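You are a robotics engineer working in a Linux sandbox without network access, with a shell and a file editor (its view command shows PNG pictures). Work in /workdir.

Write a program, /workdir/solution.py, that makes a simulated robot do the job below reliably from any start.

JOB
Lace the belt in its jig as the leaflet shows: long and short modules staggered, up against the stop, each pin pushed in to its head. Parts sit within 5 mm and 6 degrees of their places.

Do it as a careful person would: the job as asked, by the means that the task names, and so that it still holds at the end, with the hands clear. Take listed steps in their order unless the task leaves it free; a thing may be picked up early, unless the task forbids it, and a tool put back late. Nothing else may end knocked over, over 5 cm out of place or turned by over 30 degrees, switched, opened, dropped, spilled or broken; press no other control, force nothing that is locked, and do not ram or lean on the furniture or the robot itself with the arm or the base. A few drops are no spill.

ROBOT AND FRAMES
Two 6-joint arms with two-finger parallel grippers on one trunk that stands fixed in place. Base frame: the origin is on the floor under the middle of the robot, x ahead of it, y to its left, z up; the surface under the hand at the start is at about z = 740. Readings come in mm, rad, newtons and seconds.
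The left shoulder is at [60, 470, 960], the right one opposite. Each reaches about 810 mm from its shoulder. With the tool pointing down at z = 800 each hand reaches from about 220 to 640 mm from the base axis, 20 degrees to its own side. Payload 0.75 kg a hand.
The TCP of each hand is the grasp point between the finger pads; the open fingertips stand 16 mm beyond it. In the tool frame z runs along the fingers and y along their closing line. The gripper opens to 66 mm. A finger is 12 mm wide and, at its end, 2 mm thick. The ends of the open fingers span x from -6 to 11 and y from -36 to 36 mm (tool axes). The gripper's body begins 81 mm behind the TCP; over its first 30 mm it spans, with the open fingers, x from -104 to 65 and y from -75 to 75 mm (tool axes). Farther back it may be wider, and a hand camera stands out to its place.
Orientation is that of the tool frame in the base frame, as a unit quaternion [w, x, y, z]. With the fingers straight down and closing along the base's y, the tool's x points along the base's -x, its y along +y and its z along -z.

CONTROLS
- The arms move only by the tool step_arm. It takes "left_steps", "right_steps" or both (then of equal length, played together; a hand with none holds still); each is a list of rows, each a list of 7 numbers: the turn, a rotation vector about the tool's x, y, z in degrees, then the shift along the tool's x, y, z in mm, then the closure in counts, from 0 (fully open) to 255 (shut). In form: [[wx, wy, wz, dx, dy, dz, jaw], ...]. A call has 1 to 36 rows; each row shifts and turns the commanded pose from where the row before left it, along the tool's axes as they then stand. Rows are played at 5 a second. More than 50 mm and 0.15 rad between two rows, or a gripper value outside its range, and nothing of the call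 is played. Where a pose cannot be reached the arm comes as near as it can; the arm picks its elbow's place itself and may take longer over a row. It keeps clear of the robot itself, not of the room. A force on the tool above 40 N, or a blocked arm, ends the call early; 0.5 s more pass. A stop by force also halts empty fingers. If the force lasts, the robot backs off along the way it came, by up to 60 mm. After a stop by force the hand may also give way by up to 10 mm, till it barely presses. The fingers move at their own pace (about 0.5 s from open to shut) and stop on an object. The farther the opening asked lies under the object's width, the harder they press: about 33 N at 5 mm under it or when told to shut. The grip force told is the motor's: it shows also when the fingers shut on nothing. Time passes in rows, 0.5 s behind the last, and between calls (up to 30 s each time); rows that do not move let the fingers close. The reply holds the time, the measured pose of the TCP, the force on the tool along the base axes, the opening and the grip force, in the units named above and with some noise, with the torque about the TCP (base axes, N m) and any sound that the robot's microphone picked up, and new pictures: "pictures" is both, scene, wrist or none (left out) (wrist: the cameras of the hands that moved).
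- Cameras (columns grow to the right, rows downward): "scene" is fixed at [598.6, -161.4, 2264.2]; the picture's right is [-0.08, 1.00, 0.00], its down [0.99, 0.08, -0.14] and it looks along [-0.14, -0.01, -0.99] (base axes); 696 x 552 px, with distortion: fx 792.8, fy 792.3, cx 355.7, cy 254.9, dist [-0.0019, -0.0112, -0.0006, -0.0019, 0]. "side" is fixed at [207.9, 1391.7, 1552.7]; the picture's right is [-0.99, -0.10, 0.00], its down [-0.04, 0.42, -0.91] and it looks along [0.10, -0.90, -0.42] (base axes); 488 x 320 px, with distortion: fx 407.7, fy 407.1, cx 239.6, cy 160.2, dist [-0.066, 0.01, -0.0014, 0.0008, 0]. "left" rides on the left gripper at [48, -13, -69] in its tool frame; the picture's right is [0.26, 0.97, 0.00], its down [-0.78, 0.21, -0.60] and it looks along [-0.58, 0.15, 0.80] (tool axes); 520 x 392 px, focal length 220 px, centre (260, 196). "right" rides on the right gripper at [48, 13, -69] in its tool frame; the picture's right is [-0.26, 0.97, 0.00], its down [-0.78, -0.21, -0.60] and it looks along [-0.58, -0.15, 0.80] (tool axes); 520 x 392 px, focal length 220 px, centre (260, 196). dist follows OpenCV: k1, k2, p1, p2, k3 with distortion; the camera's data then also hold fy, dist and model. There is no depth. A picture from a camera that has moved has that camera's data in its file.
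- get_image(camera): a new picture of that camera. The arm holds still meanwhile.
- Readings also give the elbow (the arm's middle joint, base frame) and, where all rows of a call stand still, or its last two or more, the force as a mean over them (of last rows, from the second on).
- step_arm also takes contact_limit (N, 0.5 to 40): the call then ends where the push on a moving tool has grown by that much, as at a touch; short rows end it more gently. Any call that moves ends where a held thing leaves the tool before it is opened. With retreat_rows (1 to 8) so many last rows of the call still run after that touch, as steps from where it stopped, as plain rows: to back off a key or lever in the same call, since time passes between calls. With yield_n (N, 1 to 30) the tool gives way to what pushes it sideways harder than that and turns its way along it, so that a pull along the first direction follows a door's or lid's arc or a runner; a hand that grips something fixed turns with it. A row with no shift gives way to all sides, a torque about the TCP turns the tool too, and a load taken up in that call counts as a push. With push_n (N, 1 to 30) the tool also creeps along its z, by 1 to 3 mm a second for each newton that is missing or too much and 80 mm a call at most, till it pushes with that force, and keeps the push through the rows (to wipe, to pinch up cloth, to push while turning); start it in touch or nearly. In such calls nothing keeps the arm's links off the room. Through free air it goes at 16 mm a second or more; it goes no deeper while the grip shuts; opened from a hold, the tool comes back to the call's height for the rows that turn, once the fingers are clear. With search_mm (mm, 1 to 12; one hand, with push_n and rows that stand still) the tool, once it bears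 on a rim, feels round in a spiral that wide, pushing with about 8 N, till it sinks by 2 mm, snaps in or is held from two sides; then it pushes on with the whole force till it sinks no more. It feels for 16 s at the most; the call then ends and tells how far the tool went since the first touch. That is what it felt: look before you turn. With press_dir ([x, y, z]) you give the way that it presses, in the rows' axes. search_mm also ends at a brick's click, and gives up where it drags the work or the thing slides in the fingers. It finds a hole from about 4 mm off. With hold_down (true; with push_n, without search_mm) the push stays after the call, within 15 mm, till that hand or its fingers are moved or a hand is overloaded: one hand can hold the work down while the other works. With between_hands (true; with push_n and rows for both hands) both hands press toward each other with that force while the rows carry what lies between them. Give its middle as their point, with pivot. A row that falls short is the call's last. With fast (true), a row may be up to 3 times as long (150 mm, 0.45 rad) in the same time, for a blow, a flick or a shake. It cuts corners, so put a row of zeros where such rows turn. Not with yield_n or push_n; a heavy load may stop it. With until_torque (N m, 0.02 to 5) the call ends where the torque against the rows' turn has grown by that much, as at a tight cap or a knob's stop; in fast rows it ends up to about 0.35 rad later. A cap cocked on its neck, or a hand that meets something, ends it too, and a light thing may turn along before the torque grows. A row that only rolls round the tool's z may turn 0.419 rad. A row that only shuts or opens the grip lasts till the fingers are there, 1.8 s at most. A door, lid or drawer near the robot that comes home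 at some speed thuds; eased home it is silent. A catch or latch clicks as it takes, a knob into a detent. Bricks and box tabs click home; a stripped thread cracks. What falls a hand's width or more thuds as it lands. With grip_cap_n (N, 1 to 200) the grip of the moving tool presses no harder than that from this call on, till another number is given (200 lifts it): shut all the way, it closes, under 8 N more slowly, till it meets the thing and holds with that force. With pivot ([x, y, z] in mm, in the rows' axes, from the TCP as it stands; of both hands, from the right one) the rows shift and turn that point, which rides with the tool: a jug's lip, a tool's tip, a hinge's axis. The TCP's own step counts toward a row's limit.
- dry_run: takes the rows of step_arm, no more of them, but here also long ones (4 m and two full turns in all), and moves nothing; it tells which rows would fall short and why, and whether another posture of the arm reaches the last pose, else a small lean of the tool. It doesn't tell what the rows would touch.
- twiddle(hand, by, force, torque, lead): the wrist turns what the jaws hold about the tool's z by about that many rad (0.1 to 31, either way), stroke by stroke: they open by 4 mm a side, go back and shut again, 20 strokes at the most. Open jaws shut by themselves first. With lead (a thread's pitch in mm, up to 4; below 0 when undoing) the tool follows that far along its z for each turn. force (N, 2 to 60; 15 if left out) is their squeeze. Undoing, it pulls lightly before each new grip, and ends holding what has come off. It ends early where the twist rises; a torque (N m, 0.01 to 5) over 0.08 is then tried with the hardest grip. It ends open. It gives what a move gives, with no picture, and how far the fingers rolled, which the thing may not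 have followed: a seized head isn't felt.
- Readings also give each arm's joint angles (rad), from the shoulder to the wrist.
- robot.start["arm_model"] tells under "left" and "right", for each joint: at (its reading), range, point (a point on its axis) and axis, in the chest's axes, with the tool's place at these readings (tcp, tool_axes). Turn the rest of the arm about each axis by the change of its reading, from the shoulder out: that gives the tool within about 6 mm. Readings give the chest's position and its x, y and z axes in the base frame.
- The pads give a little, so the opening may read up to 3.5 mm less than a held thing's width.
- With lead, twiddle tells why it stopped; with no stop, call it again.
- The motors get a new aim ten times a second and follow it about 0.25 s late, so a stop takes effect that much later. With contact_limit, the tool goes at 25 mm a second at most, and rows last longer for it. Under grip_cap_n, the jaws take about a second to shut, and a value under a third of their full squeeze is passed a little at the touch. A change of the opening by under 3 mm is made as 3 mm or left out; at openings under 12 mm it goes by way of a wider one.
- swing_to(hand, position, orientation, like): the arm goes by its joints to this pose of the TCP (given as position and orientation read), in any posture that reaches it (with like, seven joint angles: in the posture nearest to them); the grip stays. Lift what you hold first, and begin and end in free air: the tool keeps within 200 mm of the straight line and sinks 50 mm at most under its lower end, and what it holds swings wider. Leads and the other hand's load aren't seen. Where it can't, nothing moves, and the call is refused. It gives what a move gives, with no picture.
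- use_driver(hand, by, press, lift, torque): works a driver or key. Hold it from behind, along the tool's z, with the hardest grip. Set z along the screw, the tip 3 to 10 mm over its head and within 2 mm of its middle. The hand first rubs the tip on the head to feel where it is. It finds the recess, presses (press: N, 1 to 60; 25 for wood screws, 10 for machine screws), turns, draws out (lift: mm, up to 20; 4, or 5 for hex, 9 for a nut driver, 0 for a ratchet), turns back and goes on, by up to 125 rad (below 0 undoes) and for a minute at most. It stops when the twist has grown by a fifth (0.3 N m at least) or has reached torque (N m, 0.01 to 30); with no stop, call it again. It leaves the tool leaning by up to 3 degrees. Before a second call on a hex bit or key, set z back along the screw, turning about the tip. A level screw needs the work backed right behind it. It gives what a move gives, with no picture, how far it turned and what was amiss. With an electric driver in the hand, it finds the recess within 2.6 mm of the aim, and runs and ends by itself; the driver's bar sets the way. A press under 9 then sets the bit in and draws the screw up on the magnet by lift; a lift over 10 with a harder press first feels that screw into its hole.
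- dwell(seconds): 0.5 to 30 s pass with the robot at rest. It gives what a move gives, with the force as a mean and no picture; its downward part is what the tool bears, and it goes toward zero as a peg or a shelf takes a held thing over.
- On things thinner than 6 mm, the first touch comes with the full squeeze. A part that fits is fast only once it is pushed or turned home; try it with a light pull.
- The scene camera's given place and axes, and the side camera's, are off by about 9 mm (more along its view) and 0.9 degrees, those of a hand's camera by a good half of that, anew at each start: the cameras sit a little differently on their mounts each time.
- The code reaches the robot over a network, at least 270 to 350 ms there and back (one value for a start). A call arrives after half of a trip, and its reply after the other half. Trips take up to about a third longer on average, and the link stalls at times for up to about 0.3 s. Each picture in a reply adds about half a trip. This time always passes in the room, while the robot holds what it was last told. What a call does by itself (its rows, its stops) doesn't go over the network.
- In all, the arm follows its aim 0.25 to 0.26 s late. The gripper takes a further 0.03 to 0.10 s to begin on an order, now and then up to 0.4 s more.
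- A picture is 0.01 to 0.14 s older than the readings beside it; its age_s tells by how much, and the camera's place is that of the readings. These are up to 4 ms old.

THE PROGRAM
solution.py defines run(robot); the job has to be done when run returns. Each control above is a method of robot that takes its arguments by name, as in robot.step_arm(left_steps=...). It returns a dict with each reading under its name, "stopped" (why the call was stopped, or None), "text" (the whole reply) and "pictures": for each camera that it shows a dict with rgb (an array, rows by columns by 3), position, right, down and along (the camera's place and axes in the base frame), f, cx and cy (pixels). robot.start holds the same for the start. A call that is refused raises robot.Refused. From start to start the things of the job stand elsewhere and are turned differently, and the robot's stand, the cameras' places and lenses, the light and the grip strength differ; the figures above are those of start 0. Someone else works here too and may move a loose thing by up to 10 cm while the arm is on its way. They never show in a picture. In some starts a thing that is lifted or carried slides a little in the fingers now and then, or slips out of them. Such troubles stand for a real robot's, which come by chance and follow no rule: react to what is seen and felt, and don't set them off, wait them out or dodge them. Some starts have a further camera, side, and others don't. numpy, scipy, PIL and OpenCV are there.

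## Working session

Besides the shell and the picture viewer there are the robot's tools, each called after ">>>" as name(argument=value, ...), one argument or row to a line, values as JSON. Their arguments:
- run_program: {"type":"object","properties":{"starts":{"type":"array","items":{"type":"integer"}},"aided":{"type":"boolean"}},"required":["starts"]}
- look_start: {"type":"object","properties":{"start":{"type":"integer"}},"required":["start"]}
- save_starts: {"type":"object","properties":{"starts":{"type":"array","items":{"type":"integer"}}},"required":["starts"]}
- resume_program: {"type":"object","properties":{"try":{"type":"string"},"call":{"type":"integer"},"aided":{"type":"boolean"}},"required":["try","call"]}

Start 0 reads:
time_s: 0.0
left_position: [405.0, 220.4, 1000.7]
left_orientation: [-0.009, 0.002, 1.0, 0.006]
left_force: [-1.1, -0.4, 0.4]
left_ft_torque: [0.02, 0.0, 0.02]
left_opening: 66.0
left_gripper_force: 0.0
left_joint angles: [0.625, 0.251, 0.0, 1.438, 0.002, 1.475, 0.621]
left_elbow: [167.0, 391.9, 1236.0]
right_position: [260.0, -128.1, 1085.4]
right_orientation: [-0.005, -0.003, 1.0, -0.01]
right_force: [0.2, 0.0, 0.3]
right_ft_torque: [0.0, -0.02, -0.04]
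right_opening: 66.0
right_gripper_force: 0.1
right_joint angles: [1.042, 0.147, 0.0, 1.3, 0.0, 1.716, 1.037]
right_elbow: [112.1, -381.0, 1248.1]
chest position: [0.1, -0.1, 959.9]
chest axes: [[1.0, 0.0, 0.0], [0.0, 1.0, 0.0], [0.0, 0.0, 1.0]]
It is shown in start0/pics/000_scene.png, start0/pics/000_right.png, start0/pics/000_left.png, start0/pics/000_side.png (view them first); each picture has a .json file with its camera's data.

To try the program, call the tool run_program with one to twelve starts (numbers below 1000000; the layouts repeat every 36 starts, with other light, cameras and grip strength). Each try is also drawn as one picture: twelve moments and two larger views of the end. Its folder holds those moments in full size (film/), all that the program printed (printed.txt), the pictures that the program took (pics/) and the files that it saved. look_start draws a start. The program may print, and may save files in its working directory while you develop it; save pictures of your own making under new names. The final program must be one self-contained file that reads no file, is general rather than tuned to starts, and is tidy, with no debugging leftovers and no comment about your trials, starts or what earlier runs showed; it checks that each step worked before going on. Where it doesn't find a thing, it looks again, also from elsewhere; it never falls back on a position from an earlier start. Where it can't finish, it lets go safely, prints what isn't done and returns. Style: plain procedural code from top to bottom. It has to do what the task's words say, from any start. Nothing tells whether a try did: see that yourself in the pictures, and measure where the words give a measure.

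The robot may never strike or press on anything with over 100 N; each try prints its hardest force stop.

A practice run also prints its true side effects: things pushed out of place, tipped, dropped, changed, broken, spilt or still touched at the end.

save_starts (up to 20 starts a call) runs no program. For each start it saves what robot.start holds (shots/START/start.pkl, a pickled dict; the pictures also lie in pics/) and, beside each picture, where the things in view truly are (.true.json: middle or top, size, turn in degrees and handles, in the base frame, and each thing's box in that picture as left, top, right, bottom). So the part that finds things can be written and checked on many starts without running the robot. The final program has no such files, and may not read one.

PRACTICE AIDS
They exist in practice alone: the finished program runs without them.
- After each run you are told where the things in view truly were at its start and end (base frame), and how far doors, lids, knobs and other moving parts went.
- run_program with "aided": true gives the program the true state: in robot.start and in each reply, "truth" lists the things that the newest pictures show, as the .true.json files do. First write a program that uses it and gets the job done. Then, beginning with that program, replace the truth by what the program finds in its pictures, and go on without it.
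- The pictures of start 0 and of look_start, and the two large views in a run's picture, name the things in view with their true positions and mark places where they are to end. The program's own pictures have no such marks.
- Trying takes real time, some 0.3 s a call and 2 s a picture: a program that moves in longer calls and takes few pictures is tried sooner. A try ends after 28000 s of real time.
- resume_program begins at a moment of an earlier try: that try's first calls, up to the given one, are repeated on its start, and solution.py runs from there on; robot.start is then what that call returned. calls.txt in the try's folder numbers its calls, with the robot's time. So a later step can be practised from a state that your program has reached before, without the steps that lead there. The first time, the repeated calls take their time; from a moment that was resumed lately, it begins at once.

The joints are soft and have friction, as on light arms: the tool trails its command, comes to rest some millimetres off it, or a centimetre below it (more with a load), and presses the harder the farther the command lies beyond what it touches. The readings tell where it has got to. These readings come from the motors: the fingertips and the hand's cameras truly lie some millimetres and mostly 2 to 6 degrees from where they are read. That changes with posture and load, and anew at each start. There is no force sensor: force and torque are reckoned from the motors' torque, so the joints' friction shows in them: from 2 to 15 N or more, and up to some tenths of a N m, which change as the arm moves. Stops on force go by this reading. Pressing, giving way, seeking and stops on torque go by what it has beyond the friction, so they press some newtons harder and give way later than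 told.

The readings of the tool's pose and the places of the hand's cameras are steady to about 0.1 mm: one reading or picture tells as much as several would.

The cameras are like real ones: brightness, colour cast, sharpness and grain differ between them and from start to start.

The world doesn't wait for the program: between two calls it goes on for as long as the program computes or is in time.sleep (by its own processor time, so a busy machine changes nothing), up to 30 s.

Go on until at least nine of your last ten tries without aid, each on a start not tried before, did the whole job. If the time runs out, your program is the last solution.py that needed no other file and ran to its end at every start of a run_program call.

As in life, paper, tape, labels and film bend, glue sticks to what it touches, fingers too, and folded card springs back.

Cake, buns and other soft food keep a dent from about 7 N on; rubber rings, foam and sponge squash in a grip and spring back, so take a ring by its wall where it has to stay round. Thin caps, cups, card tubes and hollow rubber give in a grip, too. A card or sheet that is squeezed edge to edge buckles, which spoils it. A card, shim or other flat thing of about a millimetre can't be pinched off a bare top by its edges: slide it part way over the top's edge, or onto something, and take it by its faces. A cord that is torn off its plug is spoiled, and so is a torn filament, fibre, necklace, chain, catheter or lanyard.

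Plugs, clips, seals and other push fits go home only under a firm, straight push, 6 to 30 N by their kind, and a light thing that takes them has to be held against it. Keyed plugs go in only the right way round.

```bash
cd /workdir; ls -laR . | head -50; cat start0/pics/*.json; nproc; free -g; python3 -c "import cv2, numpy, scipy; print(cv2.__version__, numpy.__version__, scipy.__version__)"
```

```text
.:
total 16
drwxr-xr-x  4 agent agent 4096 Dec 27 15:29 .
drwxr-xr-x 22 root  root  4096 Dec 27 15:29 ..
drwxr-xr-x  2 agent agent 4096 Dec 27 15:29 pics
drwxr-xr-x  3 agent agent 4096 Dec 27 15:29 start0

./pics:
total 8
drwxr-xr-x 2 agent agent 4096 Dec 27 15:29 .
drwxr-xr-x 4 agent agent 4096 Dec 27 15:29 ..

./start0:
total 12
drwxr-xr-x 3 agent agent 4096 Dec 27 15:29 .
drwxr-xr-x 4 agent agent 4096 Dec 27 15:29 ..
drwxr-xr-x 2 agent agent 4096 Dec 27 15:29 pics

./start0/pics:
total 1300
drwxr-xr-x 2 agent agent   4096 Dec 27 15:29 .
drwxr-xr-x 3 agent agent   4096 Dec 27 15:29 ..
-rw-r--r-- 1 agent agent    196 Jan  1  1970 000_left.json
-rw-r--r-- 1 agent agent 233268 Jan  1  1970 000_left.png
-rw-r--r-- 1 agent agent    198 Jan  1  1970 000_right.json
-rw-r--r-- 1 agent agent 333806 Jan  1  1970 000_right.png
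-rw-r--r-- 1 agent agent    276 Jan  1  1970 000_scene.json
-rw-r--r-- 1 agent agent 527652 Jan  1  1970 000_scene.png
-rw-r--r-- 1 agent agent    273 Jan  1  1970 000_side.json
-rw-r--r-- 1 agent agent 208268 Jan  1  1970 000_side.png
{"position": [358.8, 206.9, 1071.4], "right": [-0.2521, 0.9675, 0.0182], "down": [0.7877, 0.1942, 0.5847], "along": [0.5621, 0.1618, -0.8111], "f": 219.5, "cx": 260.0, "cy": 196.0, "age_s": 0.039}{"position": [212.2, -113.7, 1155.5], "right": [0.252, 0.9676, -0.0185], "down": [0.7832, -0.1927, 0.5911], "along": [0.5684, -0.1635, -0.8063], "f": 219.5, "cx": 260.0, "cy": 196.0, "age_s": 0.034}{"position": [598.6, -161.4, 2264.2], "right": [-0.076, 0.9971, 0.0], "down": [0.9866, 0.0752, -0.1447], "along": [-0.1443, -0.011, -0.9895], "f": 792.8, "cx": 355.7, "cy": 254.9, "fy": 792.3, "dist": [-0.0019, -0.0112, -0.0006, -0.0019, 0], "model": "radial", "age_s": 0.061}{"position": [207.9, 1391.7, 1552.7], "right": [-0.9945, -0.105, 0.0], "down": [-0.0441, 0.4173, -0.9077], "along": [0.0953, -0.9027, -0.4196], "f": 407.7, "cx": 239.6, "cy": 160.2, "fy": 407.1, "dist": [-0.066, 0.01, -0.0014, 0.0008, 0], "model": "radial", "age_s": 0.079}2
               total        used        free      shared  buff/cache   available
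Mem:               3           0           3           0           0           3
Swap:              0           0           0
4.12.0 2.3.5 1.16.1
```

View /workdir/start0/pics/000_scene.png

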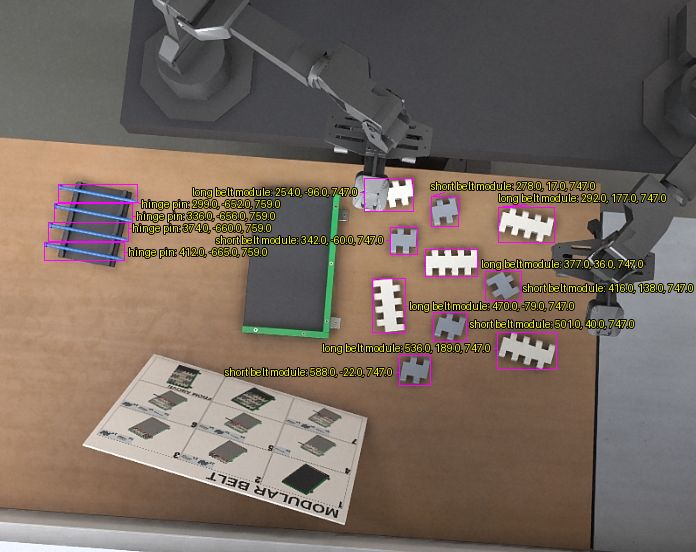

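View /workdir/start0/pics/000_right.png

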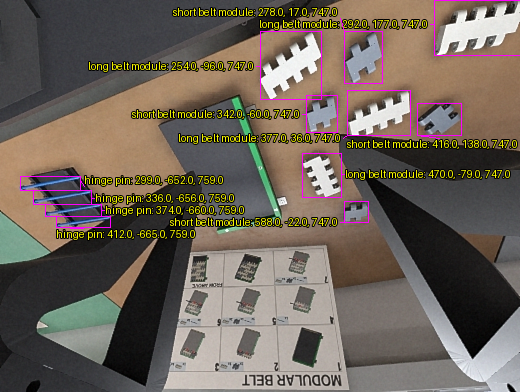

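View /workdir/start0/pics/000_left.png

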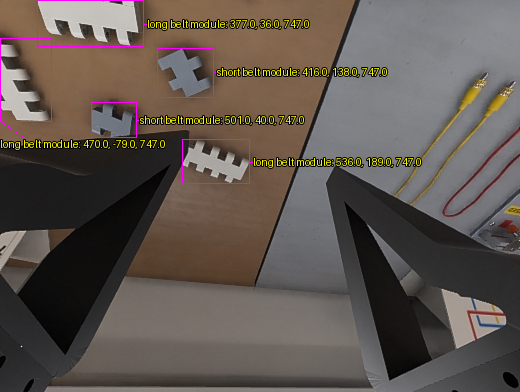

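View /workdir/start0/pics/000_side.png

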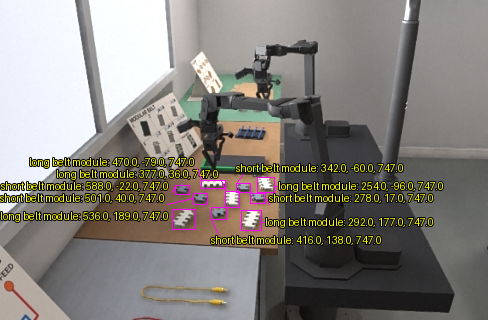

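>>> save_starts(
  starts=[0,1,2,3,4,5,6,7,8,9,10,11,12,13,14,15,16,17,18,19],
)

```text
shots/0: start.pkl, pics/000_scene.true.json, pics/000_right.true.json, pics/000_left.true.json, pics/000_side.true.json
shots/1: start.pkl, pics/000_scene.true.json, pics/000_right.true.json, pics/000_left.true.json, pics/000_side.true.json
shots/2: start.pkl, pics/000_scene.true.json, pics/000_right.true.json, pics/000_left.true.json, pics/000_side.true.json
shots/3: start.pkl, pics/000_scene.true.json, pics/000_right.true.json, pics/000_left.true.json, pics/000_side.true.json
shots/4: start.pkl, pics/000_scene.true.json, pics/000_right.true.json, pics/000_left.true.json, pics/000_side.true.json
shots/5: start.pkl, pics/000_scene.true.json, pics/000_right.true.json, pics/000_left.true.json, pics/000_side.true.json
shots/6: start.pkl, pics/000_scene.true.json, pics/000_right.true.json, pics/000_left.true.json, pics/000_side.true.json
shots/7: start.pkl, pics/000_scene.true.json, pics/000_right.true.json, pics/000_left.true.json, pics/000_side.true.json
shots/8: start.pkl, pics/000_scene.true.json, pics/000_right.true.json, pics/000_left.true.json, pics/000_side.true.json
shots/9: start.pkl, pics/000_scene.true.json, pics/000_right.true.json, pics/000_left.true.json, pics/000_side.true.json
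shots/10: start.pkl, pics/000_scene.true.json, pics/000_right.true.json, pics/000_left.true.json, pics/000_side.true.json
shots/11: start.pkl, pics/000_scene.true.json, pics/000_right.true.json, pics/000_left.true.json, pics/000_side.true.json
shots/12: start.pkl, pics/000_scene.true.json, pics/000_right.true.json, pics/000_left.true.json, pics/000_side.true.json
shots/13: start.pkl, pics/000_scene.true.json, pics/000_right.true.json, pics/000_left.true.json, pics/000_side.true.json
shots/14: start.pkl, pics/000_scene.true.json, pics/000_right.true.json, pics/000_left.true.json, pics/000_side.true.json
shots/15: start.pkl, pics/000_scene.true.json, pics/000_right.true.json, pics/000_left.true.json, pics/000_side.true.json
shots/16: start.pkl, pics/000_scene.true.json, pics/000_right.true.json, pics/000_left.true.json, pics/000_side.true.json
shots/17: start.pkl, pics/000_scene.true.json, pics/000_right.true.json, pics/000_left.true.json, pics/000_side.true.json
shots/18: start.pkl, pics/000_scene.true.json, pics/000_right.true.json, pics/000_left.true.json, pics/000_side.true.json
shots/19: start.pkl, pics/000_scene.true.json, pics/000_right.true.json, pics/000_left.true.json, pics/000_side.true.json
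```

>>> save_starts(
  starts=[20,21,22,23,24,25,26,27,28,29,30,31,32,33,34,35],
)

```text
shots/20: start.pkl, pics/000_scene.true.json, pics/000_right.true.json, pics/000_left.true.json, pics/000_side.true.json
shots/21: start.pkl, pics/000_scene.true.json, pics/000_right.true.json, pics/000_left.true.json, pics/000_side.true.json
shots/22: start.pkl, pics/000_scene.true.json, pics/000_right.true.json, pics/000_left.true.json, pics/000_side.true.json
shots/23: start.pkl, pics/000_scene.true.json, pics/000_right.true.json, pics/000_left.true.json, pics/000_side.true.json
shots/24: start.pkl, pics/000_scene.true.json, pics/000_right.true.json, pics/000_left.true.json, pics/000_side.true.json
shots/25: start.pkl, pics/000_scene.true.json, pics/000_right.true.json, pics/000_left.true.json, pics/000_side.true.json
shots/26: start.pkl, pics/000_scene.true.json, pics/000_right.true.json, pics/000_left.true.json, pics/000_side.true.json
shots/27: start.pkl, pics/000_scene.true.json, pics/000_right.true.json, pics/000_left.true.json, pics/000_side.true.json
shots/28: start.pkl, pics/000_scene.true.json, pics/000_right.true.json, pics/000_left.true.json, pics/000_side.true.json
shots/29: start.pkl, pics/000_scene.true.json, pics/000_right.true.json, pics/000_left.true.json, pics/000_side.true.json
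shots/30: start.pkl, pics/000_scene.true.json, pics/000_right.true.json, pics/000_left.true.json, pics/000_side.true.json
shots/31: start.pkl, pics/000_scene.true.json, pics/000_right.true.json, pics/000_left.true.json, pics/000_side.true.json
shots/32: start.pkl, pics/000_scene.true.json, pics/000_right.true.json, pics/000_left.true.json, pics/000_side.true.json
shots/33: start.pkl, pics/000_scene.true.json, pics/000_right.true.json, pics/000_left.true.json, pics/000_side.true.json
shots/34: start.pkl, pics/000_scene.true.json, pics/000_right.true.json, pics/000_left.true.json, pics/000_side.true.json
shots/35: start.pkl, pics/000_scene.true.json, pics/000_right.true.json, pics/000_left.true.json, pics/000_side.true.json
```

```bash
cd /workdir; ls shots/0 shots/0/pics; cat shots/0/pics/000_scene.true.json; python3 -c "
import pickle
d=pickle.load(open('shots/0/start.pkl','rb'))
for k,v in d.items():
    if k=='pictures':
        for c,p in v.items(): print(c,{a:(b if a!='rgb' else b.shape) for a,b in p.items()})
    else: print(k,repr(v))
"
```

```text
shots/0:
pics
start.pkl

shots/0/pics:
000_left.json
000_left.png
000_left.true.json
000_right.json
000_right.png
000_right.true.json
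000_scene.json
000_scene.png
000_scene.true.json
000_side.json
000_side.png
000_side.true.json
{"time_s": 0.0, "things": [{"name": "long belt module", "centre": [292.0, 177.0, 747.0], "size": [99.0, 52.0, 14.0], "yaw": -100.0, "tilt": 0, "foot_top_z": [740.0, 754.0], "box": [498, 207, 554, 242]}, {"name": "short belt module", "centre": [278.0, 17.0, 747.0], "size": [49.0, 52.0, 14.0], "yaw": -76.0, "tilt": 0, "foot_top_z": [740.0, 754.0], "box": [431, 196, 458, 226]}, {"name": "long belt module", "centre": [254.0, -96.0, 747.0], "size": [99.0, 52.0, 14.0], "yaw": 103.0, "tilt": 0, "foot_top_z": [740.0, 754.0], "box": [364, 178, 413, 211]}, {"name": "short belt module", "centre": [416.0, 138.0, 747.0], "size": [49.0, 52.0, 14.0], "yaw": -148.0, "tilt": 0, "foot_top_z": [740.0, 754.0], "box": [485, 271, 521, 300]}, {"name": "hinge pin", "centre": [299.0, -652.0, 759.0], "size": [152.0, 10.0, 10.0], "yaw": -97.0, "tilt": 15, "foot_top_z": [753.0, 765.0], "box": [58, 184, 137, 202]}, {"name": "long belt module", "centre": [377.0, 36.0, 747.0], "size": [99.0, 52.0, 14.0], "yaw": -85.0, "tilt": 0, "foot_top_z": [740.0, 754.0], "box": [425, 249, 477, 276]}, {"name": "short belt module", "centre": [342.0, -60.0, 747.0], "size": [49.0, 52.0, 14.0], "yaw": -89.0, "tilt": 0, "foot_top_z": [740.0, 754.0], "box": [390, 227, 417, 254]}, {"name": "hinge pin", "centre": [336.0, -656.0, 759.0], "size": [152.0, 10.0, 10.0], "yaw": -97.0, "tilt": 15, "foot_top_z": [753.0, 765.0], "box": [54, 203, 132, 222]}, {"name": "long belt module", "centre": [536.0, 189.0, 747.0], "size": [99.0, 52.0, 14.0], "yaw": -103.0, "tilt": 0, "foot_top_z": [740.0, 754.0], "box": [497, 332, 556, 369]}, {"name": "short belt module", "centre": [501.0, 40.0, 747.0], "size": [49.0, 52.0, 14.0], "yaw": -103.0, "tilt":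 0, "foot_top_z": [740.0, 754.0], "box": [433, 312, 466, 341]}, {"name": "hinge pin", "centre": [374.0, -660.0, 759.0], "size": [152.0, 10.0, 10.0], "yaw": -97.0, "tilt": 15, "foot_top_z": [753.0, 765.0], "box": [48, 222, 128, 241]}, {"name": "long belt module", "centre": [470.0, -79.0, 747.0], "size": [99.0, 52.0, 14.0], "yaw": -170.0, "tilt": 0, "foot_top_z": [740.0, 754.0], "box": [372, 278, 405, 332]}, {"name": "short belt module", "centre": [588.0, -22.0, 747.0], "size": [49.0, 52.0, 14.0], "yaw": -98.0, "tilt": 0, "foot_top_z": [740.0, 754.0], "box": [399, 355, 430, 385]}, {"name": "hinge pin", "centre": [412.0, -665.0, 759.0], "size": [152.0, 10.0, 10.0], "yaw": -97.0, "tilt": 15, "foot_top_z": [753.0, 765.0], "box": [44, 242, 124, 260]}]}stopped None
text 'time_s: 0.0\nleft_position: [405.0, 220.4, 1000.7]\nleft_orientation: [-0.009, 0.002, 1.0, 0.006]\nleft_force: [-1.1, -0.4, 0.4]\nleft_ft_torque: [0.02, 0.0, 0.02]\nleft_opening: 66.0\nleft_gripper_force: 0.0\nleft_joint angles: [0.625, 0.251, 0.0, 1.438, 0.002, 1.475, 0.621]\nleft_elbow: [167.0, 391.9, 1236.0]\nright_position: [260.0, -128.1, 1085.4]\nright_orientation: [-0.005, -0.003, 1.0, -0.01]\nright_force: [0.2, 0.0, 0.3]\nright_ft_torque: [0.0, -0.02, -0.04]\nright_opening: 66.0\nright_gripper_force: 0.1\nright_joint angles: [1.042, 0.147, 0.0, 1.3, 0.0, 1.716, 1.037]\nright_elbow: [112.1, -381.0, 1248.1]\nchest position: [0.1, -0.1, 959.9]\nchest axes: [[1.0, 0.0, 0.0], [0.0, 1.0, 0.0], [0.0, 0.0, 1.0]]'
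time_s 0.0
left_position [405.0, 220.4, 1000.7]
left_orientation [-0.009, 0.002, 1.0, 0.006]
left_force [-1.1, -0.4, 0.4]
left_ft_torque [0.02, 0.0, 0.02]
left_opening 66.0
left_gripper_force 0.0
left_joint angles [0.625, 0.251, 0.0, 1.438, 0.002, 1.475, 0.621]
left_elbow [167.0, 391.9, 1236.0]
right_position [260.0, -128.1, 1085.4]
right_orientation [-0.005, -0.003, 1.0, -0.01]
right_force [0.2, 0.0, 0.3]
right_ft_torque [0.0, -0.02, -0.04]
right_opening 66.0
right_gripper_force 0.1
right_joint angles [1.042, 0.147, 0.0, 1.3, 0.0, 1.716, 1.037]
right_elbow [112.1, -381.0, 1248.1]
chest position [0.1, -0.1, 959.9]
chest axes [[1.0, 0.0, 0.0], [0.0, 1.0, 0.0], [0.0, 0.0, 1.0]]
scene {'position': array([ 598.6, -161.4, 2264.2]), 'right': array([-0.076 ,  0.9971,  0.    ]), 'down': array([ 0.9866,  0.0752, -0.1447]), 'along': array([-0.1443, -0.011 , -0.9895]), 'f': 792.8, 'cx': 355.7, 'cy': 254.9, 'fy': 792.3, 'dist': array([-0.0019, -0.0112, -0.0006, -0.0019,  0.    ]), 'model': 'radial', 'age_s': 0.061, 'rgb': (552, 696, 3)}
right {'position': array([ 212.2, -113.7, 1155.5]), 'right': array([ 0.252 ,  0.9676, -0.0185]), 'down': array([ 0.7832, -0.1927,  0.5911]), 'along': array([ 0.5684, -0.1635, -0.8063]), 'f': 219.5, 'cx': 260.0, 'cy': 196.0, 'age_s': 0.034, 'rgb': (392, 520, 3)}
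left {'position': array([ 358.8,  206.9, 1071.4]), 'right': array([-0.2521,  0.9675,  0.0182]), 'down': array([0.7877, 0.1942, 0.5847]), 'along': array([ 0.5621,  0.1618, -0.8111]), 'f': 219.5, 'cx': 260.0, 'cy': 196.0, 'age_s': 0.039, 'rgb': (392, 520, 3)}
side {'position': array([ 207.9, 1391.7, 1552.7]), 'right': array([-0.9945, -0.105 ,  0.    ]), 'down': array([-0.0441,  0.4173, -0.9077]), 'along': array([ 0.0953, -0.9027, -0.4196]), 'f': 407.7, 'cx': 239.6, 'cy': 160.2, 'fy': 407.1, 'dist': array([-0.066 ,  0.01  , -0.0014,  0.0008,  0.    ]), 'model': 'radial', 'age_s': 0.079, 'rgb': (320, 488, 3)}
arm_model {'left': {'at': [0.6257, 0.25168, 0.0, 1.43763, 0.0014, 1.47445, 0.62151], 'range': [[-3.05433, 3.05433], [-1.81514, 1.22173], [0.0, 0.0], [0.03491, 3.10669], [-3.05433, 3.05433], [-1.8326, 2.19911], [-3.05433, 3.05433]], 'point': [[60.0, 470.0, -48.0], [60.0, 470.0, 0.0], [60.0, 470.0, 0.0], [167.3, 392.5, 275.7], [328.3, 276.2, 252.1], [408.8, 218.0, 240.3], [406.8, 219.3, 135.6]], 'axis': [[0.0, 0.0, -1.0], [0.5856, 0.8106, 0.0], [0.0, 0.0, 0.0], [0.5856, 0.8106, 0.0], [-0.8049, 0.5815, 0.1182], [0.5855, 0.8107, -0.0014], [0.0186, -0.0118, 0.9998]], 'slides': [False, False, False, False, False, False, False], 'tcp': [405.1, 220.4, 40.6], 'tool_axes': [[-0.9998, 0.003, 0.0179], [0.0032, 0.9999, 0.0117], [-0.0178, 0.0118, -0.9998]]}, 'right': {'at': [1.04214, 0.14661, 0.0, 1.29992, -0.00017, 1.71636, 1.03673], 'range': [[-3.05433, 3.05433], [-1.81514, 1.22173], [0.0, 0.0], [0.03491, 3.10669], [-3.05433, 3.05433], [-1.8326, 2.19911], [-3.05433, 3.05433]], 'point': [[60.0, -470.0, -48.0], [60.0, -470.0, 0.0], [60.0, -470.0, 0.0], [111.8, -381.3, 288.1], [211.9, -209.9, 312.9], [261.9, -124.2, 325.2], [260.8, -126.2, 220.5]], 'axis': [[0.0, 0.0, 1.0], [-0.8635,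 0.5043, 0.0], [0.0, 0.0, 0.0], [-0.8635, 0.5043, 0.0], [0.5004, 0.8569, 0.1239], [-0.8635, 0.5044, -0.0003], [-0.0105, -0.0186, -0.9998]], 'slides': [False, False, False, False, False, False, False], 'tcp': [259.9, -127.9, 125.5], 'tool_axes': [[-0.9999, -0.0045, 0.0098], [-0.0047, 0.9998, -0.0185], [-0.0097, -0.0186, -0.9998]]}}
```

```bash
cd /workdir; mkdir -p w; python3 -c "
import pickle, numpy as np, cv2
for g in range(4):
    ims=[]
    for s in range(g*9,g*9+9):
        d=pickle.load(open(f'shots/{s}/start.pkl','rb'))
        im=d['pictures']['scene']['rgb'][:,:,::-1].copy()
        print(s,im.shape,list(d['pictures']),d['left_position'],d['right_position'],d['pictures']['scene']['position'],d['pictures']['scene']['f'])
        im=cv2.resize(im,(640,508))
        cv2.putText(im,str(s),(5,25),0,0.9,(0,0,255),2)
        ims.append(im)
    cv2.imwrite(f'w/sheet{g}.png',np.vstack([np.hstack(ims[i*3:i*3+3]) for i in range(3)]))
d=pickle.load(open(f'shots/0/start.pkl','rb'))
im=d['pictures']['scene']['rgb'][:,:,::-1]
cv2.imwrite('w/a.png',cv2.resize(im[340:530,70:380][::-1,::-1],None,fx=5,fy=5,interpolation=cv2.INTER_CUBIC))
im=d['pictures']['right']['rgb'][:,:,::-1]
cv2.imwrite('w/b.png',cv2.resize(im[240:392,160:360][::-1,::-1],None,fx=7,fy=7,interpolation=cv2.INTER_CUBIC))
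"
```

```text
0 (552, 696, 3) ['scene', 'right', 'left', 'side'] [405.0, 220.4, 1000.7] [260.0, -128.1, 1085.4] [ 598.6 -161.4 2264.2] 792.8
1 (552, 696, 3) ['scene', 'right', 'left', 'side'] [351.2, 227.5, 1034.4] [349.5, -28.6, 954.6] [ 158.1  -48.2 1864.9] 655.2
2 (552, 696, 3) ['scene', 'right', 'left', 'side'] [306.5, 177.4, 1079.6] [276.2, -84.0, 1046.7] [   6.5  -87.9 2148.9] 794.5
3 (552, 696, 3) ['scene', 'right', 'left', 'side'] [354.2, 222.4, 1072.3] [340.6, -89.1, 993.9] [ 161.4  -71.7 1853.2] 596.1
4 (552, 696, 3) ['scene', 'right', 'left', 'side'] [454.6, 315.6, 998.9] [284.3, -46.6, 1074.8] [ 172.8   11.6 1866.7] 599.8
5 (552, 696, 3) ['scene', 'right', 'left', 'side'] [312.3, 167.5, 1054.3] [347.6, -51.3, 984.1] [ -29.5  -14.1 2166.6] 794.5
6 (552, 696, 3) ['scene', 'right', 'left', 'side'] [338.8, 99.6, 1043.6] [361.6, -207.8, 979.2] [ 251.9   40.8 1807.1] 478.4
7 (552, 696, 3) ['scene', 'right', 'left', 'side'] [321.5, 268.6, 1066.2] [341.5, -85.2, 1017.4] [ 144.1   53.3 1838.6] 541.3
8 (552, 696, 3) ['scene', 'right', 'left', 'side'] [351.4, 3.5, 954.7] [402.2, -289.8, 1013.3] [ 138.6 -129.1 1845.8] 529.5
9 (552, 696, 3) ['scene', 'right', 'left', 'side'] [428.2, 329.3, 1002.9] [378.7, -640.7, 981.1] [ 126.7   12.3 1930.9] 658.8
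10 (552, 696, 3) ['scene', 'right', 'left', 'side'] [456.2, 343.0, 992.2] [346.3, -61.0, 1035.7] [ 207.9   38.5 1831.7] 568.7
11 (552, 696, 3) ['scene', 'right', 'left', 'side'] [353.0, 223.1, 986.6] [344.2, -71.9, 1003.8] [ 206.  -370.1 1805.7] 600.6
12 (552, 696, 3) ['scene', 'right', 'left', 'side'] [334.4, 115.4, 1009.5] [308.4, -174.1, 1067.1] [  29.3 -143.7 1791. ] 641.2
13 (552, 696, 3) ['scene', 'right', 'left', 'side'] [263.1, 122.0, 1075.0] [341.6, -86.1, 1032.4] [ 223.1 -315.3 1852.8] 588.8
14 (552, 696, 3) ['scene', 'right', 'left', 'side'] [322.6, 144.6, 1002.4] [365.3, -203.2, 1030.7] [  -5.1  -90.3 2152.3] 794.5
15 (552, 696, 3) ['scene', 'right', 'left', 'side'] [363.4, 332.5, 1004.7] [343.7, -77.0, 1032.0] [  17.2   79.6 2167.5] 745.2
16 (552, 696, 3) ['scene', 'right', 'left', 'side'] [321.0, 148.8, 1015.7] [275.2, -87.1, 1064.5] [ 464.1 -205.7 1885.8] 601.9
17 (552, 696, 3) ['scene', 'right', 'left', 'side'] [371.8, 191.4, 1009.3] [306.5, -177.0, 1070.2] [  54.2 -314.1 2210.8] 794.5
18 (552, 696, 3) ['scene', 'right', 'left', 'side'] [351.7, 225.7, 987.6] [343.0, -81.5, 1030.0] [  79.5   91.9 1774.6] 498.5
19 (552, 696, 3) ['scene', 'right', 'left', 'side'] [408.7, 220.8, 982.8] [344.1, -73.4, 988.8] [ 109.  -544.2 2150. ] 758.7
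20 (552, 696, 3) ['scene', 'right', 'left', 'side'] [332.5, 120.5, 1017.5] [357.2, -215.3, 991.7] [ 160.5 -198.  1782.8] 649.4
21 (552, 696, 3) ['scene', 'right', 'left', 'side'] [275.5, 90.0, 1054.3] [361.2, -209.8, 1058.2] [  36.3 -162.1 1796.8] 609.0
22 (552, 696, 3) ['scene', 'right', 'left', 'side'] [410.8, 262.3, 1031.8] [333.6, -113.6, 990.9] [ 102.3   91.3 2206.2] 745.4
23 (552, 696, 3) ['scene', 'right', 'left', 'side'] [345.2, 72.9, 1019.8] [428.6, -258.4, 981.3] [ 176.7 -212.5 1846.6] 633.4
24 (552, 696, 3) ['scene', 'right', 'left', 'side'] [433.9, 276.9, 995.0] [332.3, -118.2, 1031.7] [ 203.4  109.4 1817.4] 499.8
25 (552, 696, 3) ['scene', 'right', 'left', 'side'] [364.4, 205.4, 1026.8] [335.4, -108.5, 1008.9] [ -20.1  -75.1 1818.9] 590.2
26 (552, 696, 3) ['scene', 'right', 'left', 'side'] [260.7, 127.2, 1080.9] [329.1, -127.5, 1050.7] [   7.9 -551.4 2151.6] 794.5
27 (552, 696, 3) ['scene', 'right', 'left', 'side'] [385.8, 273.3, 1046.1] [281.0, -66.9, 1084.2] [ 147.9 -172.5 1886.1] 655.0
28 (552, 696, 3) ['scene', 'right', 'left', 'side'] [387.2, 312.3, 1040.5] [345.4, -66.7, 991.1] [  87.5  -38.9 1798.3] 643.4
29 (552, 696, 3) ['scene', 'right', 'left', 'side'] [350.3, 39.6, 954.8] [362.5, -345.1, 984.1] [ 207.6 -325.8 1849. ] 610.7
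30 (552, 696, 3) ['scene', 'right', 'left', 'side'] [350.5, 40.7, 981.3] [403.4, -369.0, 1076.6] [ 144.  -283.5 1867.7] 600.9
31 (552, 696, 3) ['scene', 'right', 'left', 'side'] [358.2, 216.4, 1036.6] [278.8, -74.9, 1045.3] [ 145.9   16.9 1841.6] 556.2
32 (552, 696, 3) ['scene', 'right', 'left', 'side'] [331.5, 122.2, 1029.3] [314.5, -161.4, 1028.7] [ 561.2 -219.2 1840.1] 573.5
33 (552, 696, 3) ['scene', 'right', 'left', 'side'] [415.5, 338.1, 1073.1] [377.5, -643.8, 999.0] [ 438.3  -78.8 1955. ] 600.1
34 (552, 696, 3) ['scene', 'right', 'left', 'side'] [357.7, 217.5, 1058.9] [331.5, -120.2, 1010.9] [ 204.5  -62.3 1858.5] 531.2
35 (552, 696, 3) ['scene', 'right', 'left', 'side'] [344.2, 80.6, 1028.0] [309.0, -172.5, 1067.4] [ 227.2   89.3 1785.1] 535.0
```

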